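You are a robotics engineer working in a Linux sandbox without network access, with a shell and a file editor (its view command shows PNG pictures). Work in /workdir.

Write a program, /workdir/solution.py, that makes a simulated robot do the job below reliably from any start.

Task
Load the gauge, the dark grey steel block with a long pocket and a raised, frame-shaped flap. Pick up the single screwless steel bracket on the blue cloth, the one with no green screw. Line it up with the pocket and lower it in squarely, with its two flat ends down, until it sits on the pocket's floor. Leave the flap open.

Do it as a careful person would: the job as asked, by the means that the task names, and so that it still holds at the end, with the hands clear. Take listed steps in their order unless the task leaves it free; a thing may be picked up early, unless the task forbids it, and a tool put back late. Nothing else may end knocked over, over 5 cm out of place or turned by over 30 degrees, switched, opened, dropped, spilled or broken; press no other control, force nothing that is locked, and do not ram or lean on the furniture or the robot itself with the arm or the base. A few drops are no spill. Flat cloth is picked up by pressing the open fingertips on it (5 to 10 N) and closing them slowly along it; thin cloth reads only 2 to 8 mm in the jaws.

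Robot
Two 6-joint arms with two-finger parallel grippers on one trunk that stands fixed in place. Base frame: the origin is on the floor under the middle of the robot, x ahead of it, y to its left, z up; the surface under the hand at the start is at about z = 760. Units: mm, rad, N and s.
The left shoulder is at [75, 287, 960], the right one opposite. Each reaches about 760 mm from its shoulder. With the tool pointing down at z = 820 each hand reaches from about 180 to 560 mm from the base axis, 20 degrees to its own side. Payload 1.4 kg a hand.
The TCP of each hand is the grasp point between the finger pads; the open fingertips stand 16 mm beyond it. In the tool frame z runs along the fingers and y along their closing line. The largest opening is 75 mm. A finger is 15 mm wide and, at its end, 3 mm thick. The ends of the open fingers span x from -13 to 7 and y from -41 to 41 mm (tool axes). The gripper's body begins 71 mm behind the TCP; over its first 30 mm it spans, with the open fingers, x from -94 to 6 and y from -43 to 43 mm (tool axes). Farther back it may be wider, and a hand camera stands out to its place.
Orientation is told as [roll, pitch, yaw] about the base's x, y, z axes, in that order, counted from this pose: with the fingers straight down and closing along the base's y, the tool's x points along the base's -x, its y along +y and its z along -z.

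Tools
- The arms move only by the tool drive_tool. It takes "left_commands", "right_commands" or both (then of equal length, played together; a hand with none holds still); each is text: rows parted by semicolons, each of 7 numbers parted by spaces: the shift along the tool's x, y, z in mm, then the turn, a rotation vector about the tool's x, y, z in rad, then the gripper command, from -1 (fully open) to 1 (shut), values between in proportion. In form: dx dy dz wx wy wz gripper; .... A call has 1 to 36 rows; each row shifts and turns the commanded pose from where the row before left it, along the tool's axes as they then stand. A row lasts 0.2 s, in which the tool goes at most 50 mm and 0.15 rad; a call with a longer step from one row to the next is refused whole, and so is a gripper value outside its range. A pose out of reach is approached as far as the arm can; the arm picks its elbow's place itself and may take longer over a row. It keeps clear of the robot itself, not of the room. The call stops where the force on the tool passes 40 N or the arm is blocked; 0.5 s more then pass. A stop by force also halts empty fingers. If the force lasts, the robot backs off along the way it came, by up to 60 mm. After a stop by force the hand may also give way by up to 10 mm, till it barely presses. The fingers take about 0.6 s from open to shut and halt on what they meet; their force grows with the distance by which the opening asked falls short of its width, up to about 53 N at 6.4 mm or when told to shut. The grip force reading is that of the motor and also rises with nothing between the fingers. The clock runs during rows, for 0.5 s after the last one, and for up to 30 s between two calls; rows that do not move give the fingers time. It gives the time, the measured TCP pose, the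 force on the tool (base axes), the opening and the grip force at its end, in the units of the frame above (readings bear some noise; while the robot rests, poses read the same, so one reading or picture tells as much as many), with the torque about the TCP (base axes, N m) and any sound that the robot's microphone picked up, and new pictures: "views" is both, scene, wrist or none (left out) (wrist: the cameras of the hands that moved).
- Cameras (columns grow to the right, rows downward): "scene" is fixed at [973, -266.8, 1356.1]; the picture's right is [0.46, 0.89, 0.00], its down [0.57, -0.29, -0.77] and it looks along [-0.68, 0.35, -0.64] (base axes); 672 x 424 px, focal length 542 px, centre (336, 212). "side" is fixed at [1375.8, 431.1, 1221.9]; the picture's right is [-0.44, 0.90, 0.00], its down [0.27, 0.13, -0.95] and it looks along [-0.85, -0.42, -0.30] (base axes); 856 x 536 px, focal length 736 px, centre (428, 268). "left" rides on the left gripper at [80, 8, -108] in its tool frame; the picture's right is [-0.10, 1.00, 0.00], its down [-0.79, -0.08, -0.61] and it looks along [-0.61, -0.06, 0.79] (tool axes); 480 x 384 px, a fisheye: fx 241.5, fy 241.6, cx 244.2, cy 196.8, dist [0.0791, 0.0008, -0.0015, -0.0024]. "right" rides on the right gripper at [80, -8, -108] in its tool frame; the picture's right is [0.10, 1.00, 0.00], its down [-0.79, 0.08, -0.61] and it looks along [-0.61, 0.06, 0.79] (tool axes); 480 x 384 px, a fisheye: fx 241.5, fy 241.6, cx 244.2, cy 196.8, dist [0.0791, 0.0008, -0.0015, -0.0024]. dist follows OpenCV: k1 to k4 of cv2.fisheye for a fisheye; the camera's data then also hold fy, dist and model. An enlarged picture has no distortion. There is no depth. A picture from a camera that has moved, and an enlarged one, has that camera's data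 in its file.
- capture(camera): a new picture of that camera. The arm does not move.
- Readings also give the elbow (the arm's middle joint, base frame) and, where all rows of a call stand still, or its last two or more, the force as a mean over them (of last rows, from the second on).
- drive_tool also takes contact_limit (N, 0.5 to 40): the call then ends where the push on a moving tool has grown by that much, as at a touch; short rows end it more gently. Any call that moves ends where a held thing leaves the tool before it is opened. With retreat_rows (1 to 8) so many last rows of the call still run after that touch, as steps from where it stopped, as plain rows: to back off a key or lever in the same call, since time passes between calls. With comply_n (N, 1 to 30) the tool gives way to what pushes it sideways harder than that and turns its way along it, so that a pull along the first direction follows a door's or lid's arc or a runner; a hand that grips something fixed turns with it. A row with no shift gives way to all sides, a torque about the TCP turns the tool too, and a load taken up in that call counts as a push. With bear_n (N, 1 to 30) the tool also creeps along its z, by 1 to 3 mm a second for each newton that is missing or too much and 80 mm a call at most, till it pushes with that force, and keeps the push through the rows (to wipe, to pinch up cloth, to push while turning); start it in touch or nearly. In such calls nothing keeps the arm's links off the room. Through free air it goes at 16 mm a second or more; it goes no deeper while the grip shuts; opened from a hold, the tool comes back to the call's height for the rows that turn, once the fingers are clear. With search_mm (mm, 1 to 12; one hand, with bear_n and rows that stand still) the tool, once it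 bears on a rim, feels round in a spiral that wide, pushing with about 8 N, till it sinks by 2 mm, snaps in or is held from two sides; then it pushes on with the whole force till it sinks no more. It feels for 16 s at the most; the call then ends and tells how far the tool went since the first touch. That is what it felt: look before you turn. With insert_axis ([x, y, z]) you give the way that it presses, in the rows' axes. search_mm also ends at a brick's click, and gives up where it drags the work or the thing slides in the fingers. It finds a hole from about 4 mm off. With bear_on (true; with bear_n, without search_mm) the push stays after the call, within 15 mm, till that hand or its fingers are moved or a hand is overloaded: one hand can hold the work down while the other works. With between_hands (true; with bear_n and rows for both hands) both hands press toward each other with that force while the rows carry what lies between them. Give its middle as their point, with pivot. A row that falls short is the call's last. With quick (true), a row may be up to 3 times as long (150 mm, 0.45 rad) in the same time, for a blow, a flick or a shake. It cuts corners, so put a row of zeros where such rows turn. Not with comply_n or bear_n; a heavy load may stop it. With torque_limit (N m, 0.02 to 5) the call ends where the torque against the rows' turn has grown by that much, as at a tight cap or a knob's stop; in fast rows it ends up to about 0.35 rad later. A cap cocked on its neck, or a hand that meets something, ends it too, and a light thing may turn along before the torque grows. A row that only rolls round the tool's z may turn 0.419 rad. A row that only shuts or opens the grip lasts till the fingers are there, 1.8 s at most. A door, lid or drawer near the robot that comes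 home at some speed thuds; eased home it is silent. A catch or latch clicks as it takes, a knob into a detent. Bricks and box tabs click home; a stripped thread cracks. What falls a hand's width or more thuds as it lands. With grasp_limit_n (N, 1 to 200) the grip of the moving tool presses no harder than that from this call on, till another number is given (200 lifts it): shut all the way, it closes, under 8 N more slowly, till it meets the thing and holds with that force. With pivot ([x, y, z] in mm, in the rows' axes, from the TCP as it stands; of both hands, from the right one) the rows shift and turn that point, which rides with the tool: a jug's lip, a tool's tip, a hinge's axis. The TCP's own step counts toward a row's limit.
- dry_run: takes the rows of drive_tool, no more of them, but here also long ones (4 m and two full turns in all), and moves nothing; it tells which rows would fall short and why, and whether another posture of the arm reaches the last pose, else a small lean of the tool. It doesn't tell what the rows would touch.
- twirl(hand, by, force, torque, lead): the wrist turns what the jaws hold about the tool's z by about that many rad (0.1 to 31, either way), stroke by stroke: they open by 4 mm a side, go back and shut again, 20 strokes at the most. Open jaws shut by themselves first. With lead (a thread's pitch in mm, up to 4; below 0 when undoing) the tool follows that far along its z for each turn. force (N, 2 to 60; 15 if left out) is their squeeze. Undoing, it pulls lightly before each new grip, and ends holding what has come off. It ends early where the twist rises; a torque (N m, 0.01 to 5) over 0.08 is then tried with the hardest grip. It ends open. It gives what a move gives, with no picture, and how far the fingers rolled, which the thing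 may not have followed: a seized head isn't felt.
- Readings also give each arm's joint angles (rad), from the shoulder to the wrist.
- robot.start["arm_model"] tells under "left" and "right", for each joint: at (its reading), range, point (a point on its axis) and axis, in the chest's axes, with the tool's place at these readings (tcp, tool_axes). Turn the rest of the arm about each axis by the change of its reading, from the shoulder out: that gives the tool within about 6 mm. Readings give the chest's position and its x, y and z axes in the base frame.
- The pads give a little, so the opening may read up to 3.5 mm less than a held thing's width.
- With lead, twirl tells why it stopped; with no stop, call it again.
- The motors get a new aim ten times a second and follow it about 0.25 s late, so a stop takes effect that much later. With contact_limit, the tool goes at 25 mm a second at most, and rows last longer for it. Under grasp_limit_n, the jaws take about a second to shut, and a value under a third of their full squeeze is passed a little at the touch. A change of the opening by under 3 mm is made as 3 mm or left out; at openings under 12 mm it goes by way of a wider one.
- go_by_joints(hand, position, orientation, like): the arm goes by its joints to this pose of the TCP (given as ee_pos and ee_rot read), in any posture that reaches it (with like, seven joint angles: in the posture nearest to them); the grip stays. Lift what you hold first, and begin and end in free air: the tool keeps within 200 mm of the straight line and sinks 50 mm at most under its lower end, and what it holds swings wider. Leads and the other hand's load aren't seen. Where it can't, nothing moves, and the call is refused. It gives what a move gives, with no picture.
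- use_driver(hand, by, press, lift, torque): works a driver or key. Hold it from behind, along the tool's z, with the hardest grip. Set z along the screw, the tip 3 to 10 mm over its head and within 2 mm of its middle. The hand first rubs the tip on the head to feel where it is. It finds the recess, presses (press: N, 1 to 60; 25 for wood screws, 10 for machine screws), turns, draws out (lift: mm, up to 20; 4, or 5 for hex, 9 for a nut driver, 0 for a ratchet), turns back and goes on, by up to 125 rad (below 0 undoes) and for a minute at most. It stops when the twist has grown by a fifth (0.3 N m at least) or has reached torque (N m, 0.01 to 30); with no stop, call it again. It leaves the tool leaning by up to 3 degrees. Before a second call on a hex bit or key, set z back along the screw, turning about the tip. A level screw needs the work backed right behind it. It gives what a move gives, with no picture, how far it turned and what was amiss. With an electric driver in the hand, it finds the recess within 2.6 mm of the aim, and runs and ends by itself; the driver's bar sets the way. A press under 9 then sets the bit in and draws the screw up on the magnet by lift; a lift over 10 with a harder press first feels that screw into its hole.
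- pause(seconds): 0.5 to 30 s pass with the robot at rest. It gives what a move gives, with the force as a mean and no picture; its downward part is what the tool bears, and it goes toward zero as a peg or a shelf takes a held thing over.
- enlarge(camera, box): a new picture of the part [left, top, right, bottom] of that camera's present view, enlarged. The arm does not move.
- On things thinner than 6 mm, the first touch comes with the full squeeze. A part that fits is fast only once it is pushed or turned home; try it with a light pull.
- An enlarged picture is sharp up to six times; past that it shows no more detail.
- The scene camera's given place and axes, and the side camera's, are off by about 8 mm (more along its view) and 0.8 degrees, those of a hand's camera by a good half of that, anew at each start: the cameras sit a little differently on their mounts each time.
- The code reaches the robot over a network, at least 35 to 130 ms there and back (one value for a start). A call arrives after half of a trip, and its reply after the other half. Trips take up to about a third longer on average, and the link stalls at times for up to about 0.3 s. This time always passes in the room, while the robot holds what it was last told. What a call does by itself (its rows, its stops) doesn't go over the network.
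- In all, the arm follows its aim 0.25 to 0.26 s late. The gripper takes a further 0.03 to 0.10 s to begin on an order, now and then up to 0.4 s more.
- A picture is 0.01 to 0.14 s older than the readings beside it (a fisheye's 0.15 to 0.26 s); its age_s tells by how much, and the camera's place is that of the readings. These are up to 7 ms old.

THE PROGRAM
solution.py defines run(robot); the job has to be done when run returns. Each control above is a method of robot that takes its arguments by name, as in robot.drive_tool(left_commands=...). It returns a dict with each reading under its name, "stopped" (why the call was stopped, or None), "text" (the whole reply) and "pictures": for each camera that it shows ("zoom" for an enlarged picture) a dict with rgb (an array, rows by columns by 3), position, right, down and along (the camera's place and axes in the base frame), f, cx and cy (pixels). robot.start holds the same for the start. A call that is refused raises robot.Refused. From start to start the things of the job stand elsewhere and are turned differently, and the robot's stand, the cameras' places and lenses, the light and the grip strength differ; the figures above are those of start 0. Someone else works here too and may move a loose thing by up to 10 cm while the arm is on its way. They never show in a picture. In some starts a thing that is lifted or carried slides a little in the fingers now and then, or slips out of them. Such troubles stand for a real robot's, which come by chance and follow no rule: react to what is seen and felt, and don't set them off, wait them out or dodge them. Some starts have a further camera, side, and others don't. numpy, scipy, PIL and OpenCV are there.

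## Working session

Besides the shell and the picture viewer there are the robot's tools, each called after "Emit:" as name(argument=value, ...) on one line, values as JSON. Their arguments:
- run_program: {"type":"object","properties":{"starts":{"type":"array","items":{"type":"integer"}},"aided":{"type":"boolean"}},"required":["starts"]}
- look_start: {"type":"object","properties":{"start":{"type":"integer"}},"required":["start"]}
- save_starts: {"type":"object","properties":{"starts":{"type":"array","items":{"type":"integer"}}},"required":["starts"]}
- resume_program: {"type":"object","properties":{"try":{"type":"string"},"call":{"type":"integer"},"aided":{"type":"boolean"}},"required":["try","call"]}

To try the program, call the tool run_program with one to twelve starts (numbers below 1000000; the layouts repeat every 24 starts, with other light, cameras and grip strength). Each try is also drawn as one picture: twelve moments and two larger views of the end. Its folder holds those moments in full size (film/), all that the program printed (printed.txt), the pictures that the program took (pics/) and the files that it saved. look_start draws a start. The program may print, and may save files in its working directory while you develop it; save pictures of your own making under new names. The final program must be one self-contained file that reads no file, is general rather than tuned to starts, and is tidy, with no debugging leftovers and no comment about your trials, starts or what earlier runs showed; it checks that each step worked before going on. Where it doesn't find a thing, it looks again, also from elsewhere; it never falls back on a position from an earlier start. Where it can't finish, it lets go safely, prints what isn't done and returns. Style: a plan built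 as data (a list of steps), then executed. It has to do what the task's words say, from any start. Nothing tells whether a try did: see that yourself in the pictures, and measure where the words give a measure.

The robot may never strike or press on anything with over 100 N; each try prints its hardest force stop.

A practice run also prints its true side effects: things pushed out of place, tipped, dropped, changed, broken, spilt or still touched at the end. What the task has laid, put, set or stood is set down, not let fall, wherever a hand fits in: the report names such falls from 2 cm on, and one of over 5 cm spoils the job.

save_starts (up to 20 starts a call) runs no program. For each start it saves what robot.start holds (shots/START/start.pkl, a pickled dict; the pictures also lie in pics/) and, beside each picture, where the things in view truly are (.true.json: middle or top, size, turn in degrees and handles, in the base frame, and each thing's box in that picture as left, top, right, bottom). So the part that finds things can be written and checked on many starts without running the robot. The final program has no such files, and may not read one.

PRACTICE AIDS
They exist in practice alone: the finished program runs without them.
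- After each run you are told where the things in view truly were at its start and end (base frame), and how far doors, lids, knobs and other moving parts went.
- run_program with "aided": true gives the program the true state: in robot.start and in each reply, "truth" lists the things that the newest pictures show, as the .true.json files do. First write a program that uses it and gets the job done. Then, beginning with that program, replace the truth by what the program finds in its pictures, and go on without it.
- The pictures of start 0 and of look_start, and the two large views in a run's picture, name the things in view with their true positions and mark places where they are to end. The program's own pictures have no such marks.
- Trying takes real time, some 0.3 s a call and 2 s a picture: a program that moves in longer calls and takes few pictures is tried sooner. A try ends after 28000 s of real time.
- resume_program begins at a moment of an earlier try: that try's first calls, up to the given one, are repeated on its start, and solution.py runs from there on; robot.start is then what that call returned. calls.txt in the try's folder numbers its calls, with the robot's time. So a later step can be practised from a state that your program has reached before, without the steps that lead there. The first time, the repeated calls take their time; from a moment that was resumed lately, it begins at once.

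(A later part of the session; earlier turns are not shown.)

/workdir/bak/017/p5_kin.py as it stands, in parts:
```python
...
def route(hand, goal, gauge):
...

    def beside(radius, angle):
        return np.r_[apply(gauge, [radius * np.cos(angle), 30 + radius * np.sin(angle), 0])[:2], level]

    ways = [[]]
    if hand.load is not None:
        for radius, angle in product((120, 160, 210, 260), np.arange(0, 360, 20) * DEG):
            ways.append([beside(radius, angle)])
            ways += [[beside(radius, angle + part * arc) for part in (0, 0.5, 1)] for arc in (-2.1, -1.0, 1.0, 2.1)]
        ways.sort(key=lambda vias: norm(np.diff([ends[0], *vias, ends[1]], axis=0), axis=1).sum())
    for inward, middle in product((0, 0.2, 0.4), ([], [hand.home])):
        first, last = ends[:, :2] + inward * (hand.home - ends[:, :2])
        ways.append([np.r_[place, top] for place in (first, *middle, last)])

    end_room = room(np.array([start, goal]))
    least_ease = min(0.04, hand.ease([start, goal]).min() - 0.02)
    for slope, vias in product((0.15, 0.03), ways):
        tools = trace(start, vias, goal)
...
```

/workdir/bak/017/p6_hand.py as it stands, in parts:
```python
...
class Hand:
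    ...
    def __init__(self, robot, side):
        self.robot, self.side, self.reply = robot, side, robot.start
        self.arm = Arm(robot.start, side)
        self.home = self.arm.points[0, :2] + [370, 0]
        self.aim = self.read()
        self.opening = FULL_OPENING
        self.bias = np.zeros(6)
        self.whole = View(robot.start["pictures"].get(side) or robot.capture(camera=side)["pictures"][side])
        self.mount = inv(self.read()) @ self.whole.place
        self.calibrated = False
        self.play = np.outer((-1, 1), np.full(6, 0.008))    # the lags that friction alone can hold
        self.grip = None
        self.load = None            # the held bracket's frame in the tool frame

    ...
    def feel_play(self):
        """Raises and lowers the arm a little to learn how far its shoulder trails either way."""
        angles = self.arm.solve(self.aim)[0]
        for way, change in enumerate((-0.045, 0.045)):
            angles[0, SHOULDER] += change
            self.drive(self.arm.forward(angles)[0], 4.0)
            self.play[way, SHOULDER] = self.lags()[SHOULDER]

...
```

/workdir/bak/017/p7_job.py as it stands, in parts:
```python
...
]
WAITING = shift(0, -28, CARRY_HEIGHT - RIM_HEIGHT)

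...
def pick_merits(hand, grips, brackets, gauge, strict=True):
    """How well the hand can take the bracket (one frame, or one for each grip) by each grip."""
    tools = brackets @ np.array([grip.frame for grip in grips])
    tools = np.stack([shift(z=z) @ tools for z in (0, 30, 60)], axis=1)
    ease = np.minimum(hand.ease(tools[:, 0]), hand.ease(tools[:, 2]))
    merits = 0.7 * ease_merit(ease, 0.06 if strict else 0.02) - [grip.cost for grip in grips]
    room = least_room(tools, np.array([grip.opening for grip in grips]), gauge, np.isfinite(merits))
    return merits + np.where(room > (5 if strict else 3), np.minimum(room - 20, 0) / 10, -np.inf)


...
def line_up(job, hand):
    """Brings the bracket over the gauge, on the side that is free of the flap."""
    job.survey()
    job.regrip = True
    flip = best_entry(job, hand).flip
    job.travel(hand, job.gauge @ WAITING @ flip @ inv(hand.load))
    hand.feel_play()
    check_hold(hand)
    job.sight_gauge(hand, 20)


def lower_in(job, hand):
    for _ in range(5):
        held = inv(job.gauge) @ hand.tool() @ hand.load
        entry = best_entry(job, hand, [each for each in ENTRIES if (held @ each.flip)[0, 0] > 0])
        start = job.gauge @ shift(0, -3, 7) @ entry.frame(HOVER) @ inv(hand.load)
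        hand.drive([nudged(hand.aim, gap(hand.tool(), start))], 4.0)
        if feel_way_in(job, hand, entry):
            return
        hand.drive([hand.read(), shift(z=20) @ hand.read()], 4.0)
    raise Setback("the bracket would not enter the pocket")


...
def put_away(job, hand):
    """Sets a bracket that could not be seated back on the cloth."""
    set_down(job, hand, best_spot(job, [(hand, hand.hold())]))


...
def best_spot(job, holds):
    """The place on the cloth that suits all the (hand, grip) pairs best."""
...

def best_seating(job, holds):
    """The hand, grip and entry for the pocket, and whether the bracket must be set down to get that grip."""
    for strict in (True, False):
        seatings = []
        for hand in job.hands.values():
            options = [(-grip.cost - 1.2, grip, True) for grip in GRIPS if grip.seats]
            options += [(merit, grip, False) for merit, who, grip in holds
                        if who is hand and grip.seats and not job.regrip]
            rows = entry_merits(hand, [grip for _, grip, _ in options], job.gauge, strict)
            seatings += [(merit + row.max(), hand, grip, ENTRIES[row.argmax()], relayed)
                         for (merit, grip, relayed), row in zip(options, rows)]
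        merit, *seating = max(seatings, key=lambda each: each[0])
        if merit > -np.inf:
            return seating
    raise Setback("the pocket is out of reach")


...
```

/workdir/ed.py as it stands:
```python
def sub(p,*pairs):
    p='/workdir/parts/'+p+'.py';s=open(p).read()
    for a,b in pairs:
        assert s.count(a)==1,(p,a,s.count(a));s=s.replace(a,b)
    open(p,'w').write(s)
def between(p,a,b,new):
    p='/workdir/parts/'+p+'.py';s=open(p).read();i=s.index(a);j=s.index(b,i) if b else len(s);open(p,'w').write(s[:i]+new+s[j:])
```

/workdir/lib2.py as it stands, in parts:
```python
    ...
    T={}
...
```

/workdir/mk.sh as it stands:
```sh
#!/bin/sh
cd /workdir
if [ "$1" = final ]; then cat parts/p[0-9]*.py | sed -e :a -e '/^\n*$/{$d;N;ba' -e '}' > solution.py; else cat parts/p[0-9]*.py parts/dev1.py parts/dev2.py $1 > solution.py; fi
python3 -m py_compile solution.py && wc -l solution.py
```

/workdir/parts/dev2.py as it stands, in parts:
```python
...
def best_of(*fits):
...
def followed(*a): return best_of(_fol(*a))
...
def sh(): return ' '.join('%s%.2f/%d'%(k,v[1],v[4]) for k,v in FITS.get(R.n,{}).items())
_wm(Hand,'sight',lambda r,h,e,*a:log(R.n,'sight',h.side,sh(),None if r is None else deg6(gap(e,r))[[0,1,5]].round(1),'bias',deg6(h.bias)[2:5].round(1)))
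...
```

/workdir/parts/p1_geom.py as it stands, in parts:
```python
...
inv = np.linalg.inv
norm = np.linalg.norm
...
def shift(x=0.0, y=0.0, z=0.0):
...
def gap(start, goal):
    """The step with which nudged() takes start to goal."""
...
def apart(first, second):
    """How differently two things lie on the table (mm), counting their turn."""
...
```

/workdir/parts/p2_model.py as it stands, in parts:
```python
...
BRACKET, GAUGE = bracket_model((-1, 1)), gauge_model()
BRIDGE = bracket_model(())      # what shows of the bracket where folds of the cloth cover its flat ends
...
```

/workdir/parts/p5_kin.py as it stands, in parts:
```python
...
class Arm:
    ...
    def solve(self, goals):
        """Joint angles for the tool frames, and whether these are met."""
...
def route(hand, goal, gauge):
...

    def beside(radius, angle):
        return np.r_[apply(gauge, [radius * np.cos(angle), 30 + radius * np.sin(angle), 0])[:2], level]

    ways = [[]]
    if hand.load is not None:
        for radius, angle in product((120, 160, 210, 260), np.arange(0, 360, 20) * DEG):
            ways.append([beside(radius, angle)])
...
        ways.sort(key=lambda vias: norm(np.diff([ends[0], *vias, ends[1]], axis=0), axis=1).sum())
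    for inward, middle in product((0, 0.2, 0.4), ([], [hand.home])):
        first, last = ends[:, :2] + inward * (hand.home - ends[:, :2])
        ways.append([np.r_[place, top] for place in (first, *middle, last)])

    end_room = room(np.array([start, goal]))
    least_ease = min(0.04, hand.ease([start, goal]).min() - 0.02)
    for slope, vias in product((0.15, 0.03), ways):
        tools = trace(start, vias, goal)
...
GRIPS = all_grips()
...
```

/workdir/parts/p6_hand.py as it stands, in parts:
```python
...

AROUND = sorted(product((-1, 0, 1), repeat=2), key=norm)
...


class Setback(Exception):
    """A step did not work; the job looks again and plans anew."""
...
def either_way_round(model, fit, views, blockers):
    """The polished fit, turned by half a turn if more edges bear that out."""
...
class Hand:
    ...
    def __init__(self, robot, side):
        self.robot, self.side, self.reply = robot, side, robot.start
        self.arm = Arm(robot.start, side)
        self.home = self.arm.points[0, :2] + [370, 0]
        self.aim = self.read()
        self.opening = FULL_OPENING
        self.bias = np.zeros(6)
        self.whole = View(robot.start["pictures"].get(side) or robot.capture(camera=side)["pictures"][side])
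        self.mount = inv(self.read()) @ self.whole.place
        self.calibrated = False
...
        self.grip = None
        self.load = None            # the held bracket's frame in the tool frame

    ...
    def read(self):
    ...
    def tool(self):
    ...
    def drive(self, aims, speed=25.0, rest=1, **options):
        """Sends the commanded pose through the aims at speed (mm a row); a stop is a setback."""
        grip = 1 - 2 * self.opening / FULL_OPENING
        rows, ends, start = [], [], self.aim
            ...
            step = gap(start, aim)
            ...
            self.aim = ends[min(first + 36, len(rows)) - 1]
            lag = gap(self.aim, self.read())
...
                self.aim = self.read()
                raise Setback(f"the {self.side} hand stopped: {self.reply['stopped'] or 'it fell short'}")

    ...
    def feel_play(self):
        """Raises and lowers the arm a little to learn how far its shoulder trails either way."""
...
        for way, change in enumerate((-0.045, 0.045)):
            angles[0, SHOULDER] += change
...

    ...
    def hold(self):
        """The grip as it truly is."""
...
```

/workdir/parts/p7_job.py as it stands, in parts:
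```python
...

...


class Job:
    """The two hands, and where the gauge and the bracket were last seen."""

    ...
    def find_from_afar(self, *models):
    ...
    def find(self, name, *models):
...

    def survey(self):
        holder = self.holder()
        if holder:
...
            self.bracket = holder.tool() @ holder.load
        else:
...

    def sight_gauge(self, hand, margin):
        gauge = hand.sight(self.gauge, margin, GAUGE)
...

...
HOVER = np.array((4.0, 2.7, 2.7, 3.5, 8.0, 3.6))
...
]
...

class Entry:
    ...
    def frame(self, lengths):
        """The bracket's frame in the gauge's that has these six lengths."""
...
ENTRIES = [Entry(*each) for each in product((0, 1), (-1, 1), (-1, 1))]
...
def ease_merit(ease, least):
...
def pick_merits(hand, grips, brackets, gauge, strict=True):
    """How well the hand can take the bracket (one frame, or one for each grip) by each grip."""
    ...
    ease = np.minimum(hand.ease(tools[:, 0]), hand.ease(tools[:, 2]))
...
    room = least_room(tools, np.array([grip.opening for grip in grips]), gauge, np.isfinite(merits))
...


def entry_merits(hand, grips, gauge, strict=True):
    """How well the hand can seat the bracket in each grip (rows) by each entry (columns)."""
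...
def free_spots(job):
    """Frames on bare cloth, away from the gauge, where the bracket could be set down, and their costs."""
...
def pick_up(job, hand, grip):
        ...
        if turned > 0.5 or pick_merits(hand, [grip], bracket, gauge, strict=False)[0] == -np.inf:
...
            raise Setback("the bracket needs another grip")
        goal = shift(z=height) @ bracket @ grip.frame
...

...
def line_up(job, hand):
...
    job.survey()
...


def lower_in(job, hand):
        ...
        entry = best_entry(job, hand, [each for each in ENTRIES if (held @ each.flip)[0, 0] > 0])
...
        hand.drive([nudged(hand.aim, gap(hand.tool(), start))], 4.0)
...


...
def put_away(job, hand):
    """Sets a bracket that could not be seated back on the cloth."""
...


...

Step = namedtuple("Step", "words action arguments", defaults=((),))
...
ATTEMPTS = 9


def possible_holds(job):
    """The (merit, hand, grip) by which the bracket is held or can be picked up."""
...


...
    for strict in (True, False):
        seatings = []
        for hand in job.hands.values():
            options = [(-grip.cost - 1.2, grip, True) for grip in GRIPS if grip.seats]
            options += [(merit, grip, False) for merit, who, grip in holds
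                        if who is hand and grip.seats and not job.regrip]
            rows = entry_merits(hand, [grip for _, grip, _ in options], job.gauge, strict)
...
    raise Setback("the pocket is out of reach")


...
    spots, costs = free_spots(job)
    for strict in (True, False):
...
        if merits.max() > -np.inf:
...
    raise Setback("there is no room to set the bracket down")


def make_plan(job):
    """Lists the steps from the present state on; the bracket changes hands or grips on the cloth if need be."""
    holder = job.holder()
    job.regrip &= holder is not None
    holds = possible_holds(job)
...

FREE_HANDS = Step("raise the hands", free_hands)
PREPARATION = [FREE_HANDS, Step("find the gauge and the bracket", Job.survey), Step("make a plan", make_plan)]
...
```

View /workdir/v/m.png

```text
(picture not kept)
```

```bash
cd /workdir && python3 - <<'E'
from ed import *
sub('p6_hand',
("""            lag = gap(self.aim, self.read())
            if self.reply["stopped"] or norm(lag[:3]) > 45 or norm(lag[3:]) > 0.25:
""","""            lag = gap(self.aim, self.read())
            fell_short = "out of reach" in self.reply["text"] or norm(lag[:3]) > 45 or norm(lag[3:]) > 0.25
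            if self.reply["stopped"] or fell_short:
"""),
("        self.play = np.outer((-1, 1), np.full(6, 0.008))    # the lags that friction alone can hold\n","        self.play = LEAST_PLAY\n"),
("key=norm)\n","key=norm)\nLEAST_PLAY = np.outer((-1, 1), np.full(6, 0.008))   # the lags (rad) that the joints' friction alone can hold\n"),
("""        angles = self.arm.solve(self.aim)[0]
""","""        angles, self.play = self.arm.solve(self.aim)[0], LEAST_PLAY.copy()
"""))
sub('p5_kin',("""            ways += [[beside(radius, angle + part * arc) for part in (0, 0.5, 1)] for arc in (-2.1, -1.0, 1.0, 2.1)]
""","""            for arc in (-3.2, -2.1, -1.0, 1.0, 2.1, 3.2):
                ways.append([beside(radius, angle + part) for part in np.linspace(0, arc, 4)])
"""))
sub('p7_job',("WAITING = shift(0, -28,","WAITING = shift(0, -75,"),
("shift(0, -3, 7) @ entry.frame(HOVER)","shift(0, -10, 9) @ entry.frame(HOVER)"),
("ease_merit(ease, 0.06 if strict else 0.02)","ease_merit(ease, 0.12 if strict else 0.02)"),
('"""Brings the bracket over the gauge, on the side','"""Brings the bracket alongside the pocket, on the side'),
("""            raise Setback("the bracket needs another grip")""","""            job.bracket = job.gauge @ inv(gauge) @ bracket
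            raise Setback("the bracket needs another grip")"""),
("best_spot(job, [(hand, hand.hold())]))","best_relay(job, hand, hand.hold(), [Seating(0.0, hand, hand.hold(), None, True)])[0])"))
between('p7_job','    def survey(self):','    def sight_gauge','''    def survey(self):
        holder = self.holder()
        if holder:
            self.gauge = renewed(self.gauge, self.find_from_afar(GAUGE))
            self.bracket = holder.tool() @ holder.load
        else:
            self.gauge = renewed(self.gauge, self.find("gauge", GAUGE))
            self.bracket = renewed(self.bracket, self.find("screwless bracket", BRACKET, BRIDGE))

''')
sub('p7_job',("class Job:",'''def renewed(known, seen):
    """What is known from close by stands, unless the thing is now plainly seen elsewhere."""
    return seen if known is None or (seen is not None and apart(known, seen) > 30) else known


class Job:'''))
between('p7_job','Step = namedtuple','def possible_holds','''Step = namedtuple("Step", "words action arguments", defaults=((),))
Seating = namedtuple("Seating", "merit hand grip entry relayed")    # relayed: set down first, to get that grip
ATTEMPTS = 9


''')
between('p7_job','def best_seating','FREE_HANDS = ','''def possible_seatings(job, holds):
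    """The ways to seat the bracket, the best first."""
    for strict in (True, False):
        seatings = []
        for hand in job.hands.values():
            options = [(-grip.cost - 1.2, grip, True) for grip in GRIPS if grip.seats]
            options += [(merit, grip, False) for merit, who, grip in holds
                        if who is hand and grip.seats and not job.regrip]
            rows = entry_merits(hand, [grip for _, grip, _ in options], job.gauge, strict)
            seatings += [Seating(merit + row.max(), hand, grip, ENTRIES[row.argmax()], relayed)
                         for (merit, grip, relayed), row in zip(options, rows) if row.max() > -np.inf]
        if seatings:
            return sorted(seatings, key=lambda seating: -seating.merit)
    raise Setback("the pocket is out of reach")


def best_relay(job, giver, grip, seatings):
    """The best place for the giver to set the bracket down, and the seating that goes on from there."""
    spots, costs = free_spots(job)
    for strict in (True, False):
        given = pick_merits(giver, [grip] * len(spots), spots, job.gauge, strict) - costs
        merits = np.array([given + each.merit + pick_merits(each.hand, [each.grip] * len(spots), spots, job.gauge, strict)
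                           for each in seatings])
        if merits.max() > -np.inf:
            row, column = np.unravel_index(merits.argmax(), merits.shape)
            return spots[column], seatings[row]
    raise Setback("there is no room to set the bracket down")


def make_plan(job):
    """Lists the steps from the present state on; the bracket changes hands or grips on the cloth if need be."""
    holder = job.holder()
    job.regrip &= holder is not None
    holds = possible_holds(job)
    seatings = possible_seatings(job, holds)
    seating, relay = seatings[0], []
    if seating.relayed:
        _, giver, grip = max(holds, key=lambda hold: hold[0])
        spot, seating = best_relay(job, giver, grip, [each for each in seatings if each.relayed][:4])
        relay = [Step("pick up the bracket", pick_up, (giver, grip)),
                 Step("set it down for a better grip", set_down, (giver, spot))]
    hand = seating.hand
    look = Step("look at the gauge", look_over, (hand, seating.entry.flip @ seating.grip.frame))
    pick = Step("pick up the bracket", pick_up, (hand, seating.grip))
    if holder:
        fetching = [relay[-1], look, pick] if relay else []
    else:
        fetching = [look, *relay, pick]
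    job.plan = fetching + [Step("line it up with the pocket", line_up, (hand,)),
                           Step("lower it to the pocket's floor", lower_in, (hand,)),
                           Step("let go of it", let_go, (hand,)),
                           Step("see that it sits", inspect, (hand,))]


''')
sub('dev2',("def sh():","_ewr=either_way_round\ndef either_way_round(*a): return best_of(_ewr(*a))\ndef sh():"))
E
./mk.sh; python3 t11.py
```

```text
1613 solution.py
0 3s look 0.21 n13 | l w12 -20,0,-48,0 e0.24 n18 | l 430,40,20 n10 | r w12 -18,-7,-28,3 e0.47 n9 | r -1,-1 e0.33 0.45 room 4 n7
1 1s look 0.36 n17 | r w67 0,0,-48,-90 e0.48 n14 | r 1,1 e0.23 0.67 room 10 n13
2 2s look 0.19 n10 | l w67 0,0,-48,90 e0.37 n24 | l 390,-40,-60 n11 | r w12 -16,0,-16,0 e0.29 n12 | r -1,-1 e0.34 0.16 room 2 n12
3 3s look 0.23 n10 | l w67 0,0,-48,90 e0.53 n13 | l 430,-40,-140 n5 | r w12 -12,6,-16,178 e0.40 n13 | r 1,-1 e0.37 0.27 room 4 n28
4 1s look 0.11 n15 | l w12 -19,-7,-32,4 e0.65 n9 | l 1,1 e0.11 0.12 room 3 n10
5 2s look 0.12 n12 | l w12 -12,0,-12,180 e0.47 n11 | l 1,-1 e0.25 0.20 room 2 n34 TOP
6 4s look 0.27 n13 | l w67 0,0,0,-90 e0.36 n13 | l 350,120,160 n5 | r w12 -11,6,-20,178 e0.24 n13 | r 1,1 e0.34 0.43 room 4 n23 TOP
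7 2s look 0.16 n15 | l w12 -17,6,-20,-2 e0.58 n14 | l 1,-1 e0.28 0.25 room 4 n17
8 2s look 0.39 n11 | r w12 -17,6,-20,-2 e0.38 n14 | r 1,-1 e0.55 0.42 room 4 n43
9 3s look 0.13 n11 | l w12 -8,0,-48,180 e0.24 n19 | l 390,0,140 n16 | r w12 -16,0,-12,0 e0.33 n35 | r -1,-1 e0.29 0.06 room 2 n36
10 1s look 0.22 n7 | r w12 -14,-6,0,0 e0.21 n24 | r -1,-1 e0.39 0.34 room 4 n24
11 3s look 0.35 n16 | l w12 -8,0,-48,180 e0.18 n18 | l 430,0,120 n13 | r w12 -16,-6,-12,1 e0.38 n10 | r 1,1 e0.29 0.70 room 4 n10
12 1s look 0.40 n13 | r w67 0,0,-36,90 e0.31 n22 | r 1,1 e0.41 0.61 room 11 n24
13 2s look 0.62 n5 | r w12 -16,-6,-16,2 e0.34 n11 | r -1,-1 e0.67 0.58 room 4 n10
14 3s look 0.09 n17 | l w12 31,9,-48,-175 e0.18 n19 | l 550,40,120 n8 | r w67 0,0,-44,-90 e0.39 n9 | r -1,-1 e0.18 0.35 room 10 n8
15 1s look 0.43 n29 | l w67 0,0,-36,-90 e0.86 n11 | l 1,1 e0.34 0.21 room 11 n11
16 2s look 0.60 n7 | r w12 -18,7,-28,-3 e0.35 n20 | r 1,1 e0.61 0.59 room 4 n30 TOP
17 1s look 0.74 n10 | r w12 -10,7,-28,177 e0.19 n12 | r 1,-1 e0.82 0.88 room 4 n14
18 2s look 0.24 n13 | l w12 -18,7,-28,-3 e0.75 n12 | l 1,1 e0.29 0.40 room 4 n28
19 1s look 0.32 n28 | l w12 -17,6,-20,-2 e0.76 n15 | l 1,1 e0.33 0.55 room 4 n18
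20 3s look 0.40 n12 | l w12 -20,0,-44,0 e0.34 n16 | l 510,40,-40 n6 | r w67 0,0,-36,90 e0.37 n10 | r 1,1 e0.31 0.72 room 11 n13
21 1s look 0.76 n12 | r w67 0,0,-36,90 e0.18 n13 | r 1,1 e0.70 0.77 room 11 n18
22 1s look 0.87 n10 | r w67 0,0,-36,-90 e0.36 n20 | r 1,1 e0.86 0.55 room 11 n25
23 1s look 0.28 n14 | r w12 -16,0,-12,0 e0.43 n15 | r -1,-1 e0.45 0.23 room 2 n15
```

```bash
cd /workdir && ls && wc -l parts/*.py solution.py && cat mk.sh sm.sh lg.sh
```

```text
__pycache__
ba.py
bak
ed.py
good_dev_014.py
lg.sh
lib.py
lib2.py
lst.py
mk.sh
mont.py
ov.py
parts
pics
plot.py
rect.py
runs
shots
sm.sh
solution.py
st.py
start0
t1.py
t10.py
t11.py
t12.py
t13.py
t14.py
t15.py
t16.py
t17.py
t18.py
t2.py
t3.py
t4.py
t5.py
t6.py
t7.py
t8.py
t9.py
tile.py
v
    53 parts/dev0.py
    29 parts/dev1.py
    62 parts/dev2.py
    81 parts/p1_geom.py
   167 parts/p2_model.py
   192 parts/p3_track.py
    62 parts/p4_search.py
   184 parts/p5_kin.py
   302 parts/p6_hand.py
   534 parts/p7_job.py
    83 parts/pm_param.py
    46 parts/x1.py
    58 parts/x2.py
    68 parts/x3.py
    18 parts/x4.py
    13 parts/x5.py
  1613 solution.py
  3565 total
#!/bin/sh
cd /workdir
if [ "$1" = final ]; then cat parts/p[0-9]*.py | sed -e :a -e '/^\n*$/{$d;N;ba' -e '}' > solution.py; else cat parts/p[0-9]*.py parts/dev1.py parts/dev2.py $1 > solution.py; fi
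python3 -m py_compile solution.py && wc -l solution.py
#!/bin/sh
# sm.sh [pattern] : summary of the last batch
b=$(ls /workdir/runs | tail -1 | cut -d_ -f1)
for d in $(ls -dv /workdir/runs/${b}_*); do echo "== ${d##*start}"; grep -E "${1:-WAY|!!|measure}" $d/log.txt | grep -v '>>' | sed 's/  */ /g; s/\[ /[/g; s/\.0\b//g; s/\. / /g; s/\.\]/]/g; s/ \]/]/g; s/, / /g' | cut -c1-170 | head -${2:-12}; done
#!/bin/sh
# lg.sh start [pattern]
d=$(ls -d /workdir/runs/*_start$1 | tail -1); echo "== $d"; cat $d/printed.txt | tail -8
grep -E "${2:-.}" $d/log.txt | grep -v '>>' | sed 's/  */ /g; s/\[ /[/g; s/\.0\b//g; s/\. / /g; s/\.\]/]/g; s/ \]/]/g; s/, / /g' | head -${3:-60}
```

```bash
cd /workdir && cat parts/p7_job.py | head -520
```

```text
# ----------------------------------------------------------------------------
# What is known of the table
# ----------------------------------------------------------------------------

CARRY_HEIGHT = 37.0     # of the bracket's flat ends over the cloth
LOOK_HEIGHT = 115.0     # a hand that is raised by this much passes over the flap
PARKING = {"left": shift(280, 380, 1000) @ DOWN, "right": shift(280, -380, 1000) @ DOWN}
LOOKOUTS = [(side, as_tool([x, sign * y, 970, 0, -lean * DEG, -sign * heading * DEG]))
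            for x, y, lean, heading in ((470, 130, 15, 20), (420, 30, 10, 35), (560, 170, 30, 15), (450, 300, 10, 0))
            for side, sign in (("right", -1), ("left", 1))]


def renewed(known, seen):
    """What is known from close by stands, unless the thing is now plainly seen elsewhere."""
    return seen if known is None or (seen is not None and apart(known, seen) > 30) else known


class Job:
    """The two hands, and where the gauge and the bracket were last seen."""

    def __init__(self, robot):
        self.robot = robot
        self.hands = {side: Hand(robot, side) for side in PARKING}
        self.errors = {name: np.zeros(6) for name in ("scene", "side") if name in robot.start["pictures"]}
        self.afar = {}              # the gauge's frame as a fixed camera last told it
        self.gauge = self.bracket = None
        self.seen_closely = False   # a hand's camera has shown which way round the gauge stands
        self.regrip = False         # the present hold would not seat it
        self.seated = False
        self.plan = []

    def holder(self):
        return next((hand for hand in self.hands.values() if hand.load is not None), None)

    def view(self, camera):
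        return View(self.robot.capture(camera=camera)["pictures"][camera])

    def travel(self, hand, goal):
        tools = trace(hand.tool(), [], goal) if self.gauge is None else route(hand, goal, self.gauge)
        if tools is None:
            raise Setback(f"the {hand.side} hand has no free way")
        hand.move(tools, 25.0 if hand.load is None else 12.0)

    def park(self, but=None):
        for side, hand in self.hands.items():
            if hand is not but and hand.load is None and norm(gap(hand.tool(), PARKING[side])[:3]) > 40:
                self.travel(hand, PARKING[side])

    def send(self, hand, goal):
        """Brings an empty hand, wide open, to a place from which it is to look."""
        self.park(but=hand)
        hand.opening = FULL_OPENING
        self.travel(hand, hand.within_reach(goal))
        if not hand.calibrated:
            hand.calibrate()

    def recognise(self, camera, view, place, models, blockers=()):
        """Searches a camera's view for a thing and checks the likeliest spots closely; its frame there or None."""
        if GAUGE not in models:
            blockers = [*blockers, (GAUGE.solids, inv(place) @ self.gauge)]
        for model in models:
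            for frame in search(model, view, place, WORK_AREA, 4):
                guess = inv(place) @ frame
                views = enlarged(self.robot, camera, view, apply(guess, [*model.corners, *model.corners * [1, -1, 1]]), 25)
                rough = scattered_fit(model, guess, views, 5.0, blockers)
                fit = either_way_round(model, rough, views, blockers)
                if rough.share > 0.4 and is_sound(model, fit) and tilt_of(place @ fit.frame) < 0.3:
                    if model is GAUGE or not has_green_screw(fit, views[0]):
                        return fit.frame
        return None

    def find_from_afar(self, *models):
        for camera, error in self.errors.items():
            view = self.view(camera)
            seen = self.recognise(camera, view, view.place, models)
            if seen is not None:
                frame = levelled(view.place, seen, models[0])
                if GAUGE in models:
                    if self.seen_closely and (inv(self.gauge) @ frame)[0, 0] < 0:
                        frame = frame @ GAUGE_REVERSED
                    self.afar = {camera: frame}
                return nudged(frame, error)
        return None

    def find_by_hand(self, hand, models):
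        seen = self.recognise(hand.side, self.view(hand.side), hand.camera(), models, hand.blockers())
        return None if seen is None else hand.anchor(seen, models[0])

    def looks(self, models):
        """Looks for a thing from ever more places, and yields what each look finds."""
        yield self.find_from_afar(*models)
        for hand in self.hands.values():
            yield self.find_by_hand(hand, models)
        self.park()
        yield self.find_from_afar(*models)
        for side, lookout in LOOKOUTS:
            self.send(self.hands[side], lookout)
            yield self.find_by_hand(self.hands[side], models)

    def find(self, name, *models):
        for frame in self.looks(models):
            if frame is not None:
                return frame
        raise Setback(f"the {name} is nowhere to be seen")

    def survey(self):
        holder = self.holder()
        if holder:
            self.gauge = renewed(self.gauge, self.find_from_afar(GAUGE))
            self.bracket = holder.tool() @ holder.load
        else:
            self.gauge = renewed(self.gauge, self.find("gauge", GAUGE))
            self.bracket = renewed(self.bracket, self.find("screwless bracket", BRACKET, BRIDGE))

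    def sight_gauge(self, hand, margin):
        gauge = hand.sight(self.gauge, margin, GAUGE)
        if gauge is None:
            raise Setback("the gauge is not where it was")
        self.gauge, self.seen_closely = gauge, True

    def measure(self, hand, expected):
        """The bracket's frame in the gauge's, both from one picture; expected is the same, roughly."""
        guess = inv(hand.camera()) @ self.gauge
        views = hand.close_view(guess, GAUGE.corners[GAUGE.corners[:, 2] < 10], 10)
        fingers = hand.blockers(False)
        blockers = fingers + [(BRACKET.solids, guess @ expected)]
        gauge = first_sound(GAUGE, near_fits(GAUGE, guess, views, blockers, (8.0, 0.03)), views, blockers)
        if gauge.share < 0.6:
            raise Setback("the gauge is not where it was")
        self.gauge = hand.anchor(gauge.frame, GAUGE)
        guess = gauge.frame @ expected if hand.load is None else inv(hand.mount) @ hand.load
        blockers = fingers + [(POCKET_WALLS + GAUGE.solids[1:], gauge.frame)]
        bracket = followed(guess, views, blockers)
        if bracket.share < 0.6:
            raise Setback("the bracket can't be made out over the gauge")
        if hand.load is not None:
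            hand.load = hand.mount @ bracket.frame
        return inv(gauge.frame) @ bracket.frame


# ----------------------------------------------------------------------------
# Entering the pocket
# ----------------------------------------------------------------------------

# The pocket is tighter than the arm is exact, so its walls do the last of the lining up. The
# bracket's place is told by six lengths (mm): its gap to the leading end wall, the gaps of its
# leading and trailing end to the leading side wall, the heights of these two corners over the
# rim, and how much higher its other side is. A stage steers toward aim until the lengths have
# been under done in as many looks as it asks for; where it has stopped moving, nearly will do.
Stage = namedtuple("Stage", "aim done looks wiggle")
ANY = np.inf
HOVER = np.array((4.0, 2.7, 2.7, 3.5, 8.0, 3.6))
STAGES = [
    Stage((3.5, 2.3, 2.3, -4.0, 0.5, 3.6), (ANY, ANY, ANY, -2.0, ANY, ANY), 1, 0.0),        # first corner in
    Stage((-1.8, 1.5, 1.7, -3.8, 1.0, 3.6), (1.2, ANY, ANY, -1.2, ANY, ANY), 2, 0.0),       # up to the end wall
    Stage((-1.0, 1.2, 1.4, -4.2, -4.2, 3.6), (ANY, ANY, ANY, -1.5, -2.0, ANY), 1, 0.0),     # second corner in
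    Stage((0.3, -1.8, -1.8, -5.0, -5.0, 3.4), (ANY, 1.5, 1.5, -2.5, -2.5, ANY), 2, 0.018),  # up to the side wall
    Stage((0.3, -1.0, -1.0, -7.5, -7.5, 2.5), (ANY, ANY, ANY, -4.6, -4.6, ANY), 1, 0.018),  # down to the floor
    Stage((0.3, 0.0, 0.0, -8.0, -8.0, -0.5), (ANY, ANY, ANY, -4.6, -4.6, 0.8), 2, 0.0),     # flat on the floor
]
WAITING = shift(0, -75, CARRY_HEIGHT - RIM_HEIGHT)


class Entry:
    """A way to enter the pocket: which way round the bracket is, and which of its corners leads."""

    def __init__(self, flip, end, side):
        self.flip, self.end, self.side = turn(z=np.pi * flip), end, side

    def lengths(self, bracket):
        x, y = self.end * BRACKET_HALF[0], self.side * BRACKET_HALF[1]
        first, second, third = apply(bracket @ self.flip, [(x, y, 0), (-x, y, 0), (x, -y, 0)])
        return np.array([POCKET_HALF[0] - self.end * first[0], POCKET_HALF[1] - self.side * first[1],
                         POCKET_HALF[1] - self.side * second[1], first[2], second[2], third[2] - first[2]])

    def frame(self, lengths):
        """The bracket's frame in the gauge's that has these six lengths."""
        to_end, first_gap, second_gap, first_z, second_z, rise = lengths
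        length, width = BRACKET_HALF
        corner = shift(self.end * (POCKET_HALF[0] - to_end), self.side * (POCKET_HALF[1] - first_gap), first_z)
        attitude = (turn(z=self.end * self.side * (second_gap - first_gap) / (2 * length))
                    @ turn(y=self.end * (second_z - first_z) / (2 * length)) @ turn(-self.side * rise / (2 * width)))
        return corner @ attitude @ shift(-self.end * length, -self.side * width) @ self.flip


ENTRIES = [Entry(*each) for each in product((0, 1), (-1, 1), (-1, 1))]


def is_seated(bracket):
    """Whether the bracket (in the gauge's frame) has both flat ends on the pocket's floor."""
    corners = apply(bracket, box((-50, 50), (-15, 15), (0,)))
    return norm(bracket[:2, 3]) < 2.5 and np.all(np.abs(corners[:, 2] + POCKET_DEPTH) < 2.0)


# ----------------------------------------------------------------------------
# Choosing hands, grips and places
# ----------------------------------------------------------------------------

def ease_merit(ease, least):
    return np.where(ease > least, np.log(np.clip(ease, 0.01, 0.3) / 0.3), -np.inf)


def least_room(tools, openings, gauge, wanted):
    """The least clearance in each wanted row of tool frames."""
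    room = np.zeros(len(tools))
    for opening in set(openings):
        index = np.flatnonzero(wanted & (openings == opening))
        room[index] = clearance(tools[index], opening, gauge).reshape(-1, tools.shape[1]).min(axis=1)
    return room


def pick_merits(hand, grips, brackets, gauge, strict=True):
    """How well the hand can take the bracket (one frame, or one for each grip) by each grip."""
    tools = brackets @ np.array([grip.frame for grip in grips])
    tools = np.stack([shift(z=z) @ tools for z in (0, 30, 60)], axis=1)
    ease = np.minimum(hand.ease(tools[:, 0]), hand.ease(tools[:, 2]))
    merits = 0.7 * ease_merit(ease, 0.12 if strict else 0.02) - [grip.cost for grip in grips]
    room = least_room(tools, np.array([grip.opening for grip in grips]), gauge, np.isfinite(merits))
    return merits + np.where(room > (5 if strict else 3), np.minimum(room - 20, 0) / 10, -np.inf)


def entry_merits(hand, grips, gauge, strict=True):
    """How well the hand can seat the bracket in each grip (rows) by each entry (columns)."""
    brackets = np.array([[shift(z=-POCKET_DEPTH) @ entry.flip, entry.frame(STAGES[0].aim), WAITING @ entry.flip]
                         for entry in ENTRIES])
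    tools = np.concatenate([gauge @ brackets @ grip.frame for grip in grips])
    ease = (hand.ease(tools).reshape(-1, 3) + [0, 0, 0.04]).min(axis=1)
    height = camera_bounds(tools)[:, 2].reshape(-1, 3).min(axis=1) - TABLE_Z
    sees = (height > 14) & ((inv(gauge) @ tools[:, 0] @ hand.mount)[:, 1, 3] < 30)      # not from behind the flap
    merits = 1.3 * ease_merit(ease * sees, 0.06 if strict else 0.04) + np.minimum(height - 60, 0) / 35
    openings = np.repeat([loosened(grip) for grip in grips], len(ENTRIES))
    widths = np.repeat([grip.width for grip in grips], len(ENTRIES))
    room = np.minimum(least_room(tools[:, :1], openings, gauge, np.isfinite(merits)),
                      least_room(tools[:, 1:2], widths, gauge, np.isfinite(merits)) - 1)
    merits += np.where(room > (1 if strict else -1), np.minimum(room - 5, 0) / 5, -np.inf)
    outward = unit(((gauge[:3, 3] - hand.arm.points[0]) @ gauge[:3, :3])[:2])
    return merits.reshape(len(grips), -1) + [0.15 * (outward @ (entry.end, entry.side) - 1) for entry in ENTRIES]


def best_entry(job, hand, entries=ENTRIES):
    """The best of the entries for the hold that the hand truly has."""
    merits = entry_merits(hand, [hand.hold()], job.gauge, strict=False)[0]
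    merit, index = max((merits[ENTRIES.index(entry)], k) for k, entry in enumerate(entries))
    if merit == -np.inf:
        raise Setback("this hold does not reach into the pocket")
    return entries[index]


def free_spots(job):
    """Frames on bare cloth, away from the gauge, where the bracket could be set down, and their costs."""
    view, cell = job.view("scene"), 5.0
    xs, ys = (np.arange(low, high, cell) for low, high in WORK_AREA)
    x, y = np.meshgrid(xs, ys)
    taken = table_map(view, view.place, xs, ys)
    taken[np.hypot(x - job.bracket[0, 3], y - job.bracket[1, 3]) < 90] = 0
    taken = cv2.blur(taken, (33, 33), borderType=cv2.BORDER_REPLICATE)
    spots, costs = [], []
    for row, column in product(range(0, len(ys), 8), range(0, len(xs), 8)):
        place = np.array([xs[column], ys[row], TABLE_Z])
        beside = apply(inv(job.gauge), place)
        if 170 < norm(beside) < 380 and 340 < place[0] < 600:
            for yaw in np.arange(0, 360, 20) * DEG:
                spots.append(shift(*place) @ turn(z=yaw))
                way = gap(job.bracket, spots[-1])
                length = norm(beside) + max(beside[1], 0) + norm(way[:2]) + 40 * abs(way[5])
                costs.append(30 * taken[row, column] + length / 800)
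    return np.array(spots), np.array(costs)


# ----------------------------------------------------------------------------
# The steps
# ----------------------------------------------------------------------------

def look_over(job, hand, hold):
    """Looks down at the gauge with the hand turned as it will be for seating the bracket."""
    job.send(hand, job.gauge @ shift(0, -28, LOOK_HEIGHT) @ hold)
    planned = job.gauge
    job.sight_gauge(hand, 40)
    if apart(planned, job.gauge) > 45:
        raise Setback("the gauge stands otherwise than it seemed")
    for camera, frame in job.afar.items():
        if apart(frame, job.gauge) < 45:
            job.errors[camera] = gap(frame, job.gauge)


def pick_up(job, hand, grip):
    job.send(hand, shift(z=LOOK_HEIGHT) @ job.bracket @ grip.frame)
    gauge = hand.sight(job.gauge, 25, GAUGE) if norm(gap(job.gauge, job.bracket)[:2]) < 200 else None
    gauge = job.gauge if gauge is None else gauge
    for height, margin in ((50, 40), (20, 15), (0, 12)):
        bracket = hand.sight(job.bracket, margin, BRACKET, BRIDGE)
        if bracket is None:
            raise Setback("the bracket is not where it was")
        turned = abs(wrapped(yaw_of(bracket) - yaw_of(job.bracket)))
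        job.bracket = bracket
        if turned > 0.5 or pick_merits(hand, [grip], bracket, gauge, strict=False)[0] == -np.inf:
            job.bracket = job.gauge @ inv(gauge) @ bracket
            raise Setback("the bracket needs another grip")
        goal = shift(z=height) @ bracket @ grip.frame
        hand.opening = grip.opening
        hand.move([shift(z=0.7 * (hand.tool() - goal)[2, 3]) @ goal, shift(z=2) @ goal], 10.0)
        hand.settle(goal, 1.2 + height / 20)

    load = hand.between_jaws(inv(hand.tool()) @ job.bracket)
    if load is None or norm((grip.frame @ load)[:3, 3]) > 8:
        raise Setback("the bracket is not between the fingers")
    hand.settle(hand.tool() @ load @ grip.frame)
    hand.grip = grip
    hand.set_opening(0.0, grasp_limit_n=grip.force)
    if not hand.holds():
        raise Setback("the fingers did not close on the bracket")
    hand.load = inv(grip.frame)
    hand.move([shift(z=CARRY_HEIGHT) @ hand.tool()], 8.0)
    check_hold(hand)


def check_hold(hand):
    load = hand.between_jaws(hand.load) if hand.holds() else None
    if load is None:
        raise Setback("the bracket has shifted in the fingers")
    hand.load = load


def set_down(job, hand, spot):
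    job.travel(hand, shift(z=CARRY_HEIGHT) @ spot @ inv(hand.load))
    check_hold(hand)
    hand.move([shift(z=14) @ spot @ inv(hand.load)], 6.0)
    touch_down(job, hand, TABLE_Z + 10)
    job.bracket = spot


def touch_down(job, hand, under=TABLE_Z + RIM_HEIGHT + 10):
    """Lowers the bracket until something below the given height bears it, and lets go."""
    heights = [hand.read()[2, 3]]
    while len(heights) < 4 or heights[-4] - heights[-1] > 2.0 or (hand.tool() @ hand.load)[2, 3] > under:
        if len(heights) > 30 or hand.read()[2, 3] - hand.aim[2, 3] > 25:
            raise Setback("the bracket did not come down on the cloth")
        hand.drive([shift(z=-3) @ hand.aim], 3.0)
        heights.append(hand.read()[2, 3])
    hand.release()
    hand.rise(LOOK_HEIGHT)


def line_up(job, hand):
    """Brings the bracket alongside the pocket, on the side that is free of the flap."""
    job.survey()
    job.regrip = True
    flip = best_entry(job, hand).flip
    job.travel(hand, job.gauge @ WAITING @ flip @ inv(hand.load))
    hand.feel_play()
    check_hold(hand)
    job.sight_gauge(hand, 20)


def lower_in(job, hand):
    for _ in range(5):
        held = inv(job.gauge) @ hand.tool() @ hand.load
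        entry = best_entry(job, hand, [each for each in ENTRIES if (held @ each.flip)[0, 0] > 0])
        start = job.gauge @ shift(0, -10, 9) @ entry.frame(HOVER) @ inv(hand.load)
        hand.drive([nudged(hand.aim, gap(hand.tool(), start))], 4.0)
        if feel_way_in(job, hand, entry):
            return
        hand.drive([hand.read(), shift(z=20) @ hand.read()], 4.0)
    raise Setback("the bracket would not enter the pocket")


def feel_way_in(job, hand, entry):
    """Steers the bracket through the stages by sight; false if it sticks or jumps out again."""
    def look():
        seen = entry.lengths(job.measure(hand, inv(job.gauge) @ hand.tool() @ hand.load))
        if seen[3:5].min() > 2:
            hand.note_play()
        return seen

    lengths = look()
    for stage in STAGES:
        passed, grace = 0, 0.0
        for _ in range(16 if stage is STAGES[0] else 9):
            if stage is not STAGES[0] and (lengths[3] > 0 or lengths[:3].min() < -2.5):
                return False
            astray = lengths[3] > -1.5 and not (0.7 < lengths[0] < 8 and 0.7 < lengths[1] < 6.5)
            change = (HOVER if astray and stage is STAGES[0] else stage.aim) - lengths
            change[3:5] -= min(0.0, change[3:5].mean() + 4.5)
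            change[5] = np.clip(change[5], -1.4, 1.4)
            goal = job.gauge @ entry.frame(lengths + 0.8 * change) @ inv(hand.load)
            hand.creep(gap(hand.tool(), goal), stage.wiggle)
            before, lengths = lengths, look()
            if np.abs(lengths - before).max() < 0.6:
                grace = min(grace + 0.3, 1.2)
            passed += np.all(lengths - grace < stage.done)
            if passed == stage.looks:
                break
        else:
            return False
    return True


def let_go(job, hand):
    job.bracket = hand.tool() @ hand.load
    hand.release()
    tool, away = hand.tool(), -job.gauge[:3, 1]
    hand.move([shift(z=22) @ tool, shift(*12 * away + [0, 0, 50]) @ tool], 5.0)


def inspect(job, hand):
    bracket = job.measure(hand, inv(job.gauge) @ job.bracket)
    job.bracket = job.gauge @ bracket
    if not is_seated(bracket):
        raise Setback("the bracket does not sit on the pocket's floor")
    job.seated = True


def free_hands(job):
    """Brings the hands back into free air."""
    for hand in job.hands.values():
        if hand.grip is not None and (hand.load is None or not hand.holds()):
            hand.release()
        lowest = TABLE_Z + 25 + (LOOK_HEIGHT if hand.load is None else CARRY_HEIGHT)
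        if hand.tool()[2, 3] < lowest - 8:
            hand.rise(lowest - hand.tool()[2, 3])


def put_away(job, hand):
    """Sets a bracket that could not be seated back on the cloth."""
    set_down(job, hand, best_relay(job, hand, hand.hold(), [Seating(0.0, hand, hand.hold(), None, True)])[0])


# ----------------------------------------------------------------------------
# The plan
# ----------------------------------------------------------------------------

Step = namedtuple("Step", "words action arguments", defaults=((),))
Seating = namedtuple("Seating", "merit hand grip entry relayed")    # relayed: set down first, to get that grip
ATTEMPTS = 9


def possible_holds(job):
    """The (merit, hand, grip) by which the bracket is held or can be picked up."""
    holder = job.holder()
    if holder:
        return [(0.0, holder, holder.hold())]
    for strict in (True, False):
        holds = [(merit, hand, grip) for hand in job.hands.values()
                 for merit, grip in zip(pick_merits(hand, GRIPS, job.bracket, job.gauge, strict), GRIPS)
                 if merit > -np.inf]
        if holds:
            return holds
    raise Setback("the bracket is out of reach")


def possible_seatings(job, holds):
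    """The ways to seat the bracket, the best first."""
    for strict in (True, False):
        seatings = []
        for hand in job.hands.values():
            options = [(-grip.cost - 1.2, grip, True) for grip in GRIPS if grip.seats]
            options += [(merit, grip, False) for merit, who, grip in holds
                        if who is hand and grip.seats and not job.regrip]
            rows = entry_merits(hand, [grip for _, grip, _ in options], job.gauge, strict)
            seatings += [Seating(merit + row.max(), hand, grip, ENTRIES[row.argmax()], relayed)
                         for (merit, grip, relayed), row in zip(options, rows) if row.max() > -np.inf]
        if seatings:
            return sorted(seatings, key=lambda seating: -seating.merit)
    raise Setback("the pocket is out of reach")


def best_relay(job, giver, grip, seatings):
    """The best place for the giver to set the bracket down, and the seating that goes on from there."""
    spots, costs = free_spots(job)
    for strict in (True, False):
        given = pick_merits(giver, [grip] * len(spots), spots, job.gauge, strict) - costs
        merits = np.array([given + each.merit + pick_merits(each.hand, [each.grip] * len(spots), spots, job.gauge, strict)
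                           for each in seatings])
        if merits.max() > -np.inf:
            row, column = np.unravel_index(merits.argmax(), merits.shape)
            return spots[column], seatings[row]
    raise Setback("there is no room to set the bracket down")


def make_plan(job):
    """Lists the steps from the present state on; the bracket changes hands or grips on the cloth if need be."""
    holder = job.holder()
    job.regrip &= holder is not None
    holds = possible_holds(job)
    seatings = possible_seatings(job, holds)
    seating, relay = seatings[0], []
    if seating.relayed:
        _, giver, grip = max(holds, key=lambda hold: hold[0])
        spot, seating = best_relay(job, giver, grip, [each for each in seatings if each.relayed][:4])
        relay = [Step("pick up the bracket", pick_up, (giver, grip)),
                 Step("set it down for a better grip", set_down, (giver, spot))]
    hand = seating.hand
    look = Step("look at the gauge", look_over, (hand, seating.entry.flip @ seating.grip.frame))
    pick = Step("pick up the bracket", pick_up, (hand, seating.grip))
    if holder:
        fetching = [relay[-1], look, pick] if relay else []
    else:
        fetching = [look, *relay, pick]
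    job.plan = fetching + [Step("line it up with the pocket", line_up, (hand,)),
                           Step("lower it to the pocket's floor", lower_in, (hand,)),
                           Step("let go of it", let_go, (hand,)),
                           Step("see that it sits", inspect, (hand,))]


FREE_HANDS = Step("raise the hands", free_hands)
PREPARATION = [FREE_HANDS, Step("find the gauge and the bracket", Job.survey), Step("make a plan", make_plan)]
WITHDRAWAL = [FREE_HANDS, Step("take the hands clear", Job.park)]


def carry_out(job, steps):
    """Does the steps in their order; false as soon as one of them fails."""
    for words, action, arguments in steps:
        try:
            action(job, *arguments)
        except (Setback, job.robot.Refused) as trouble:
            print(f"Could not {words}: {trouble}.")
            return False
    return True
```

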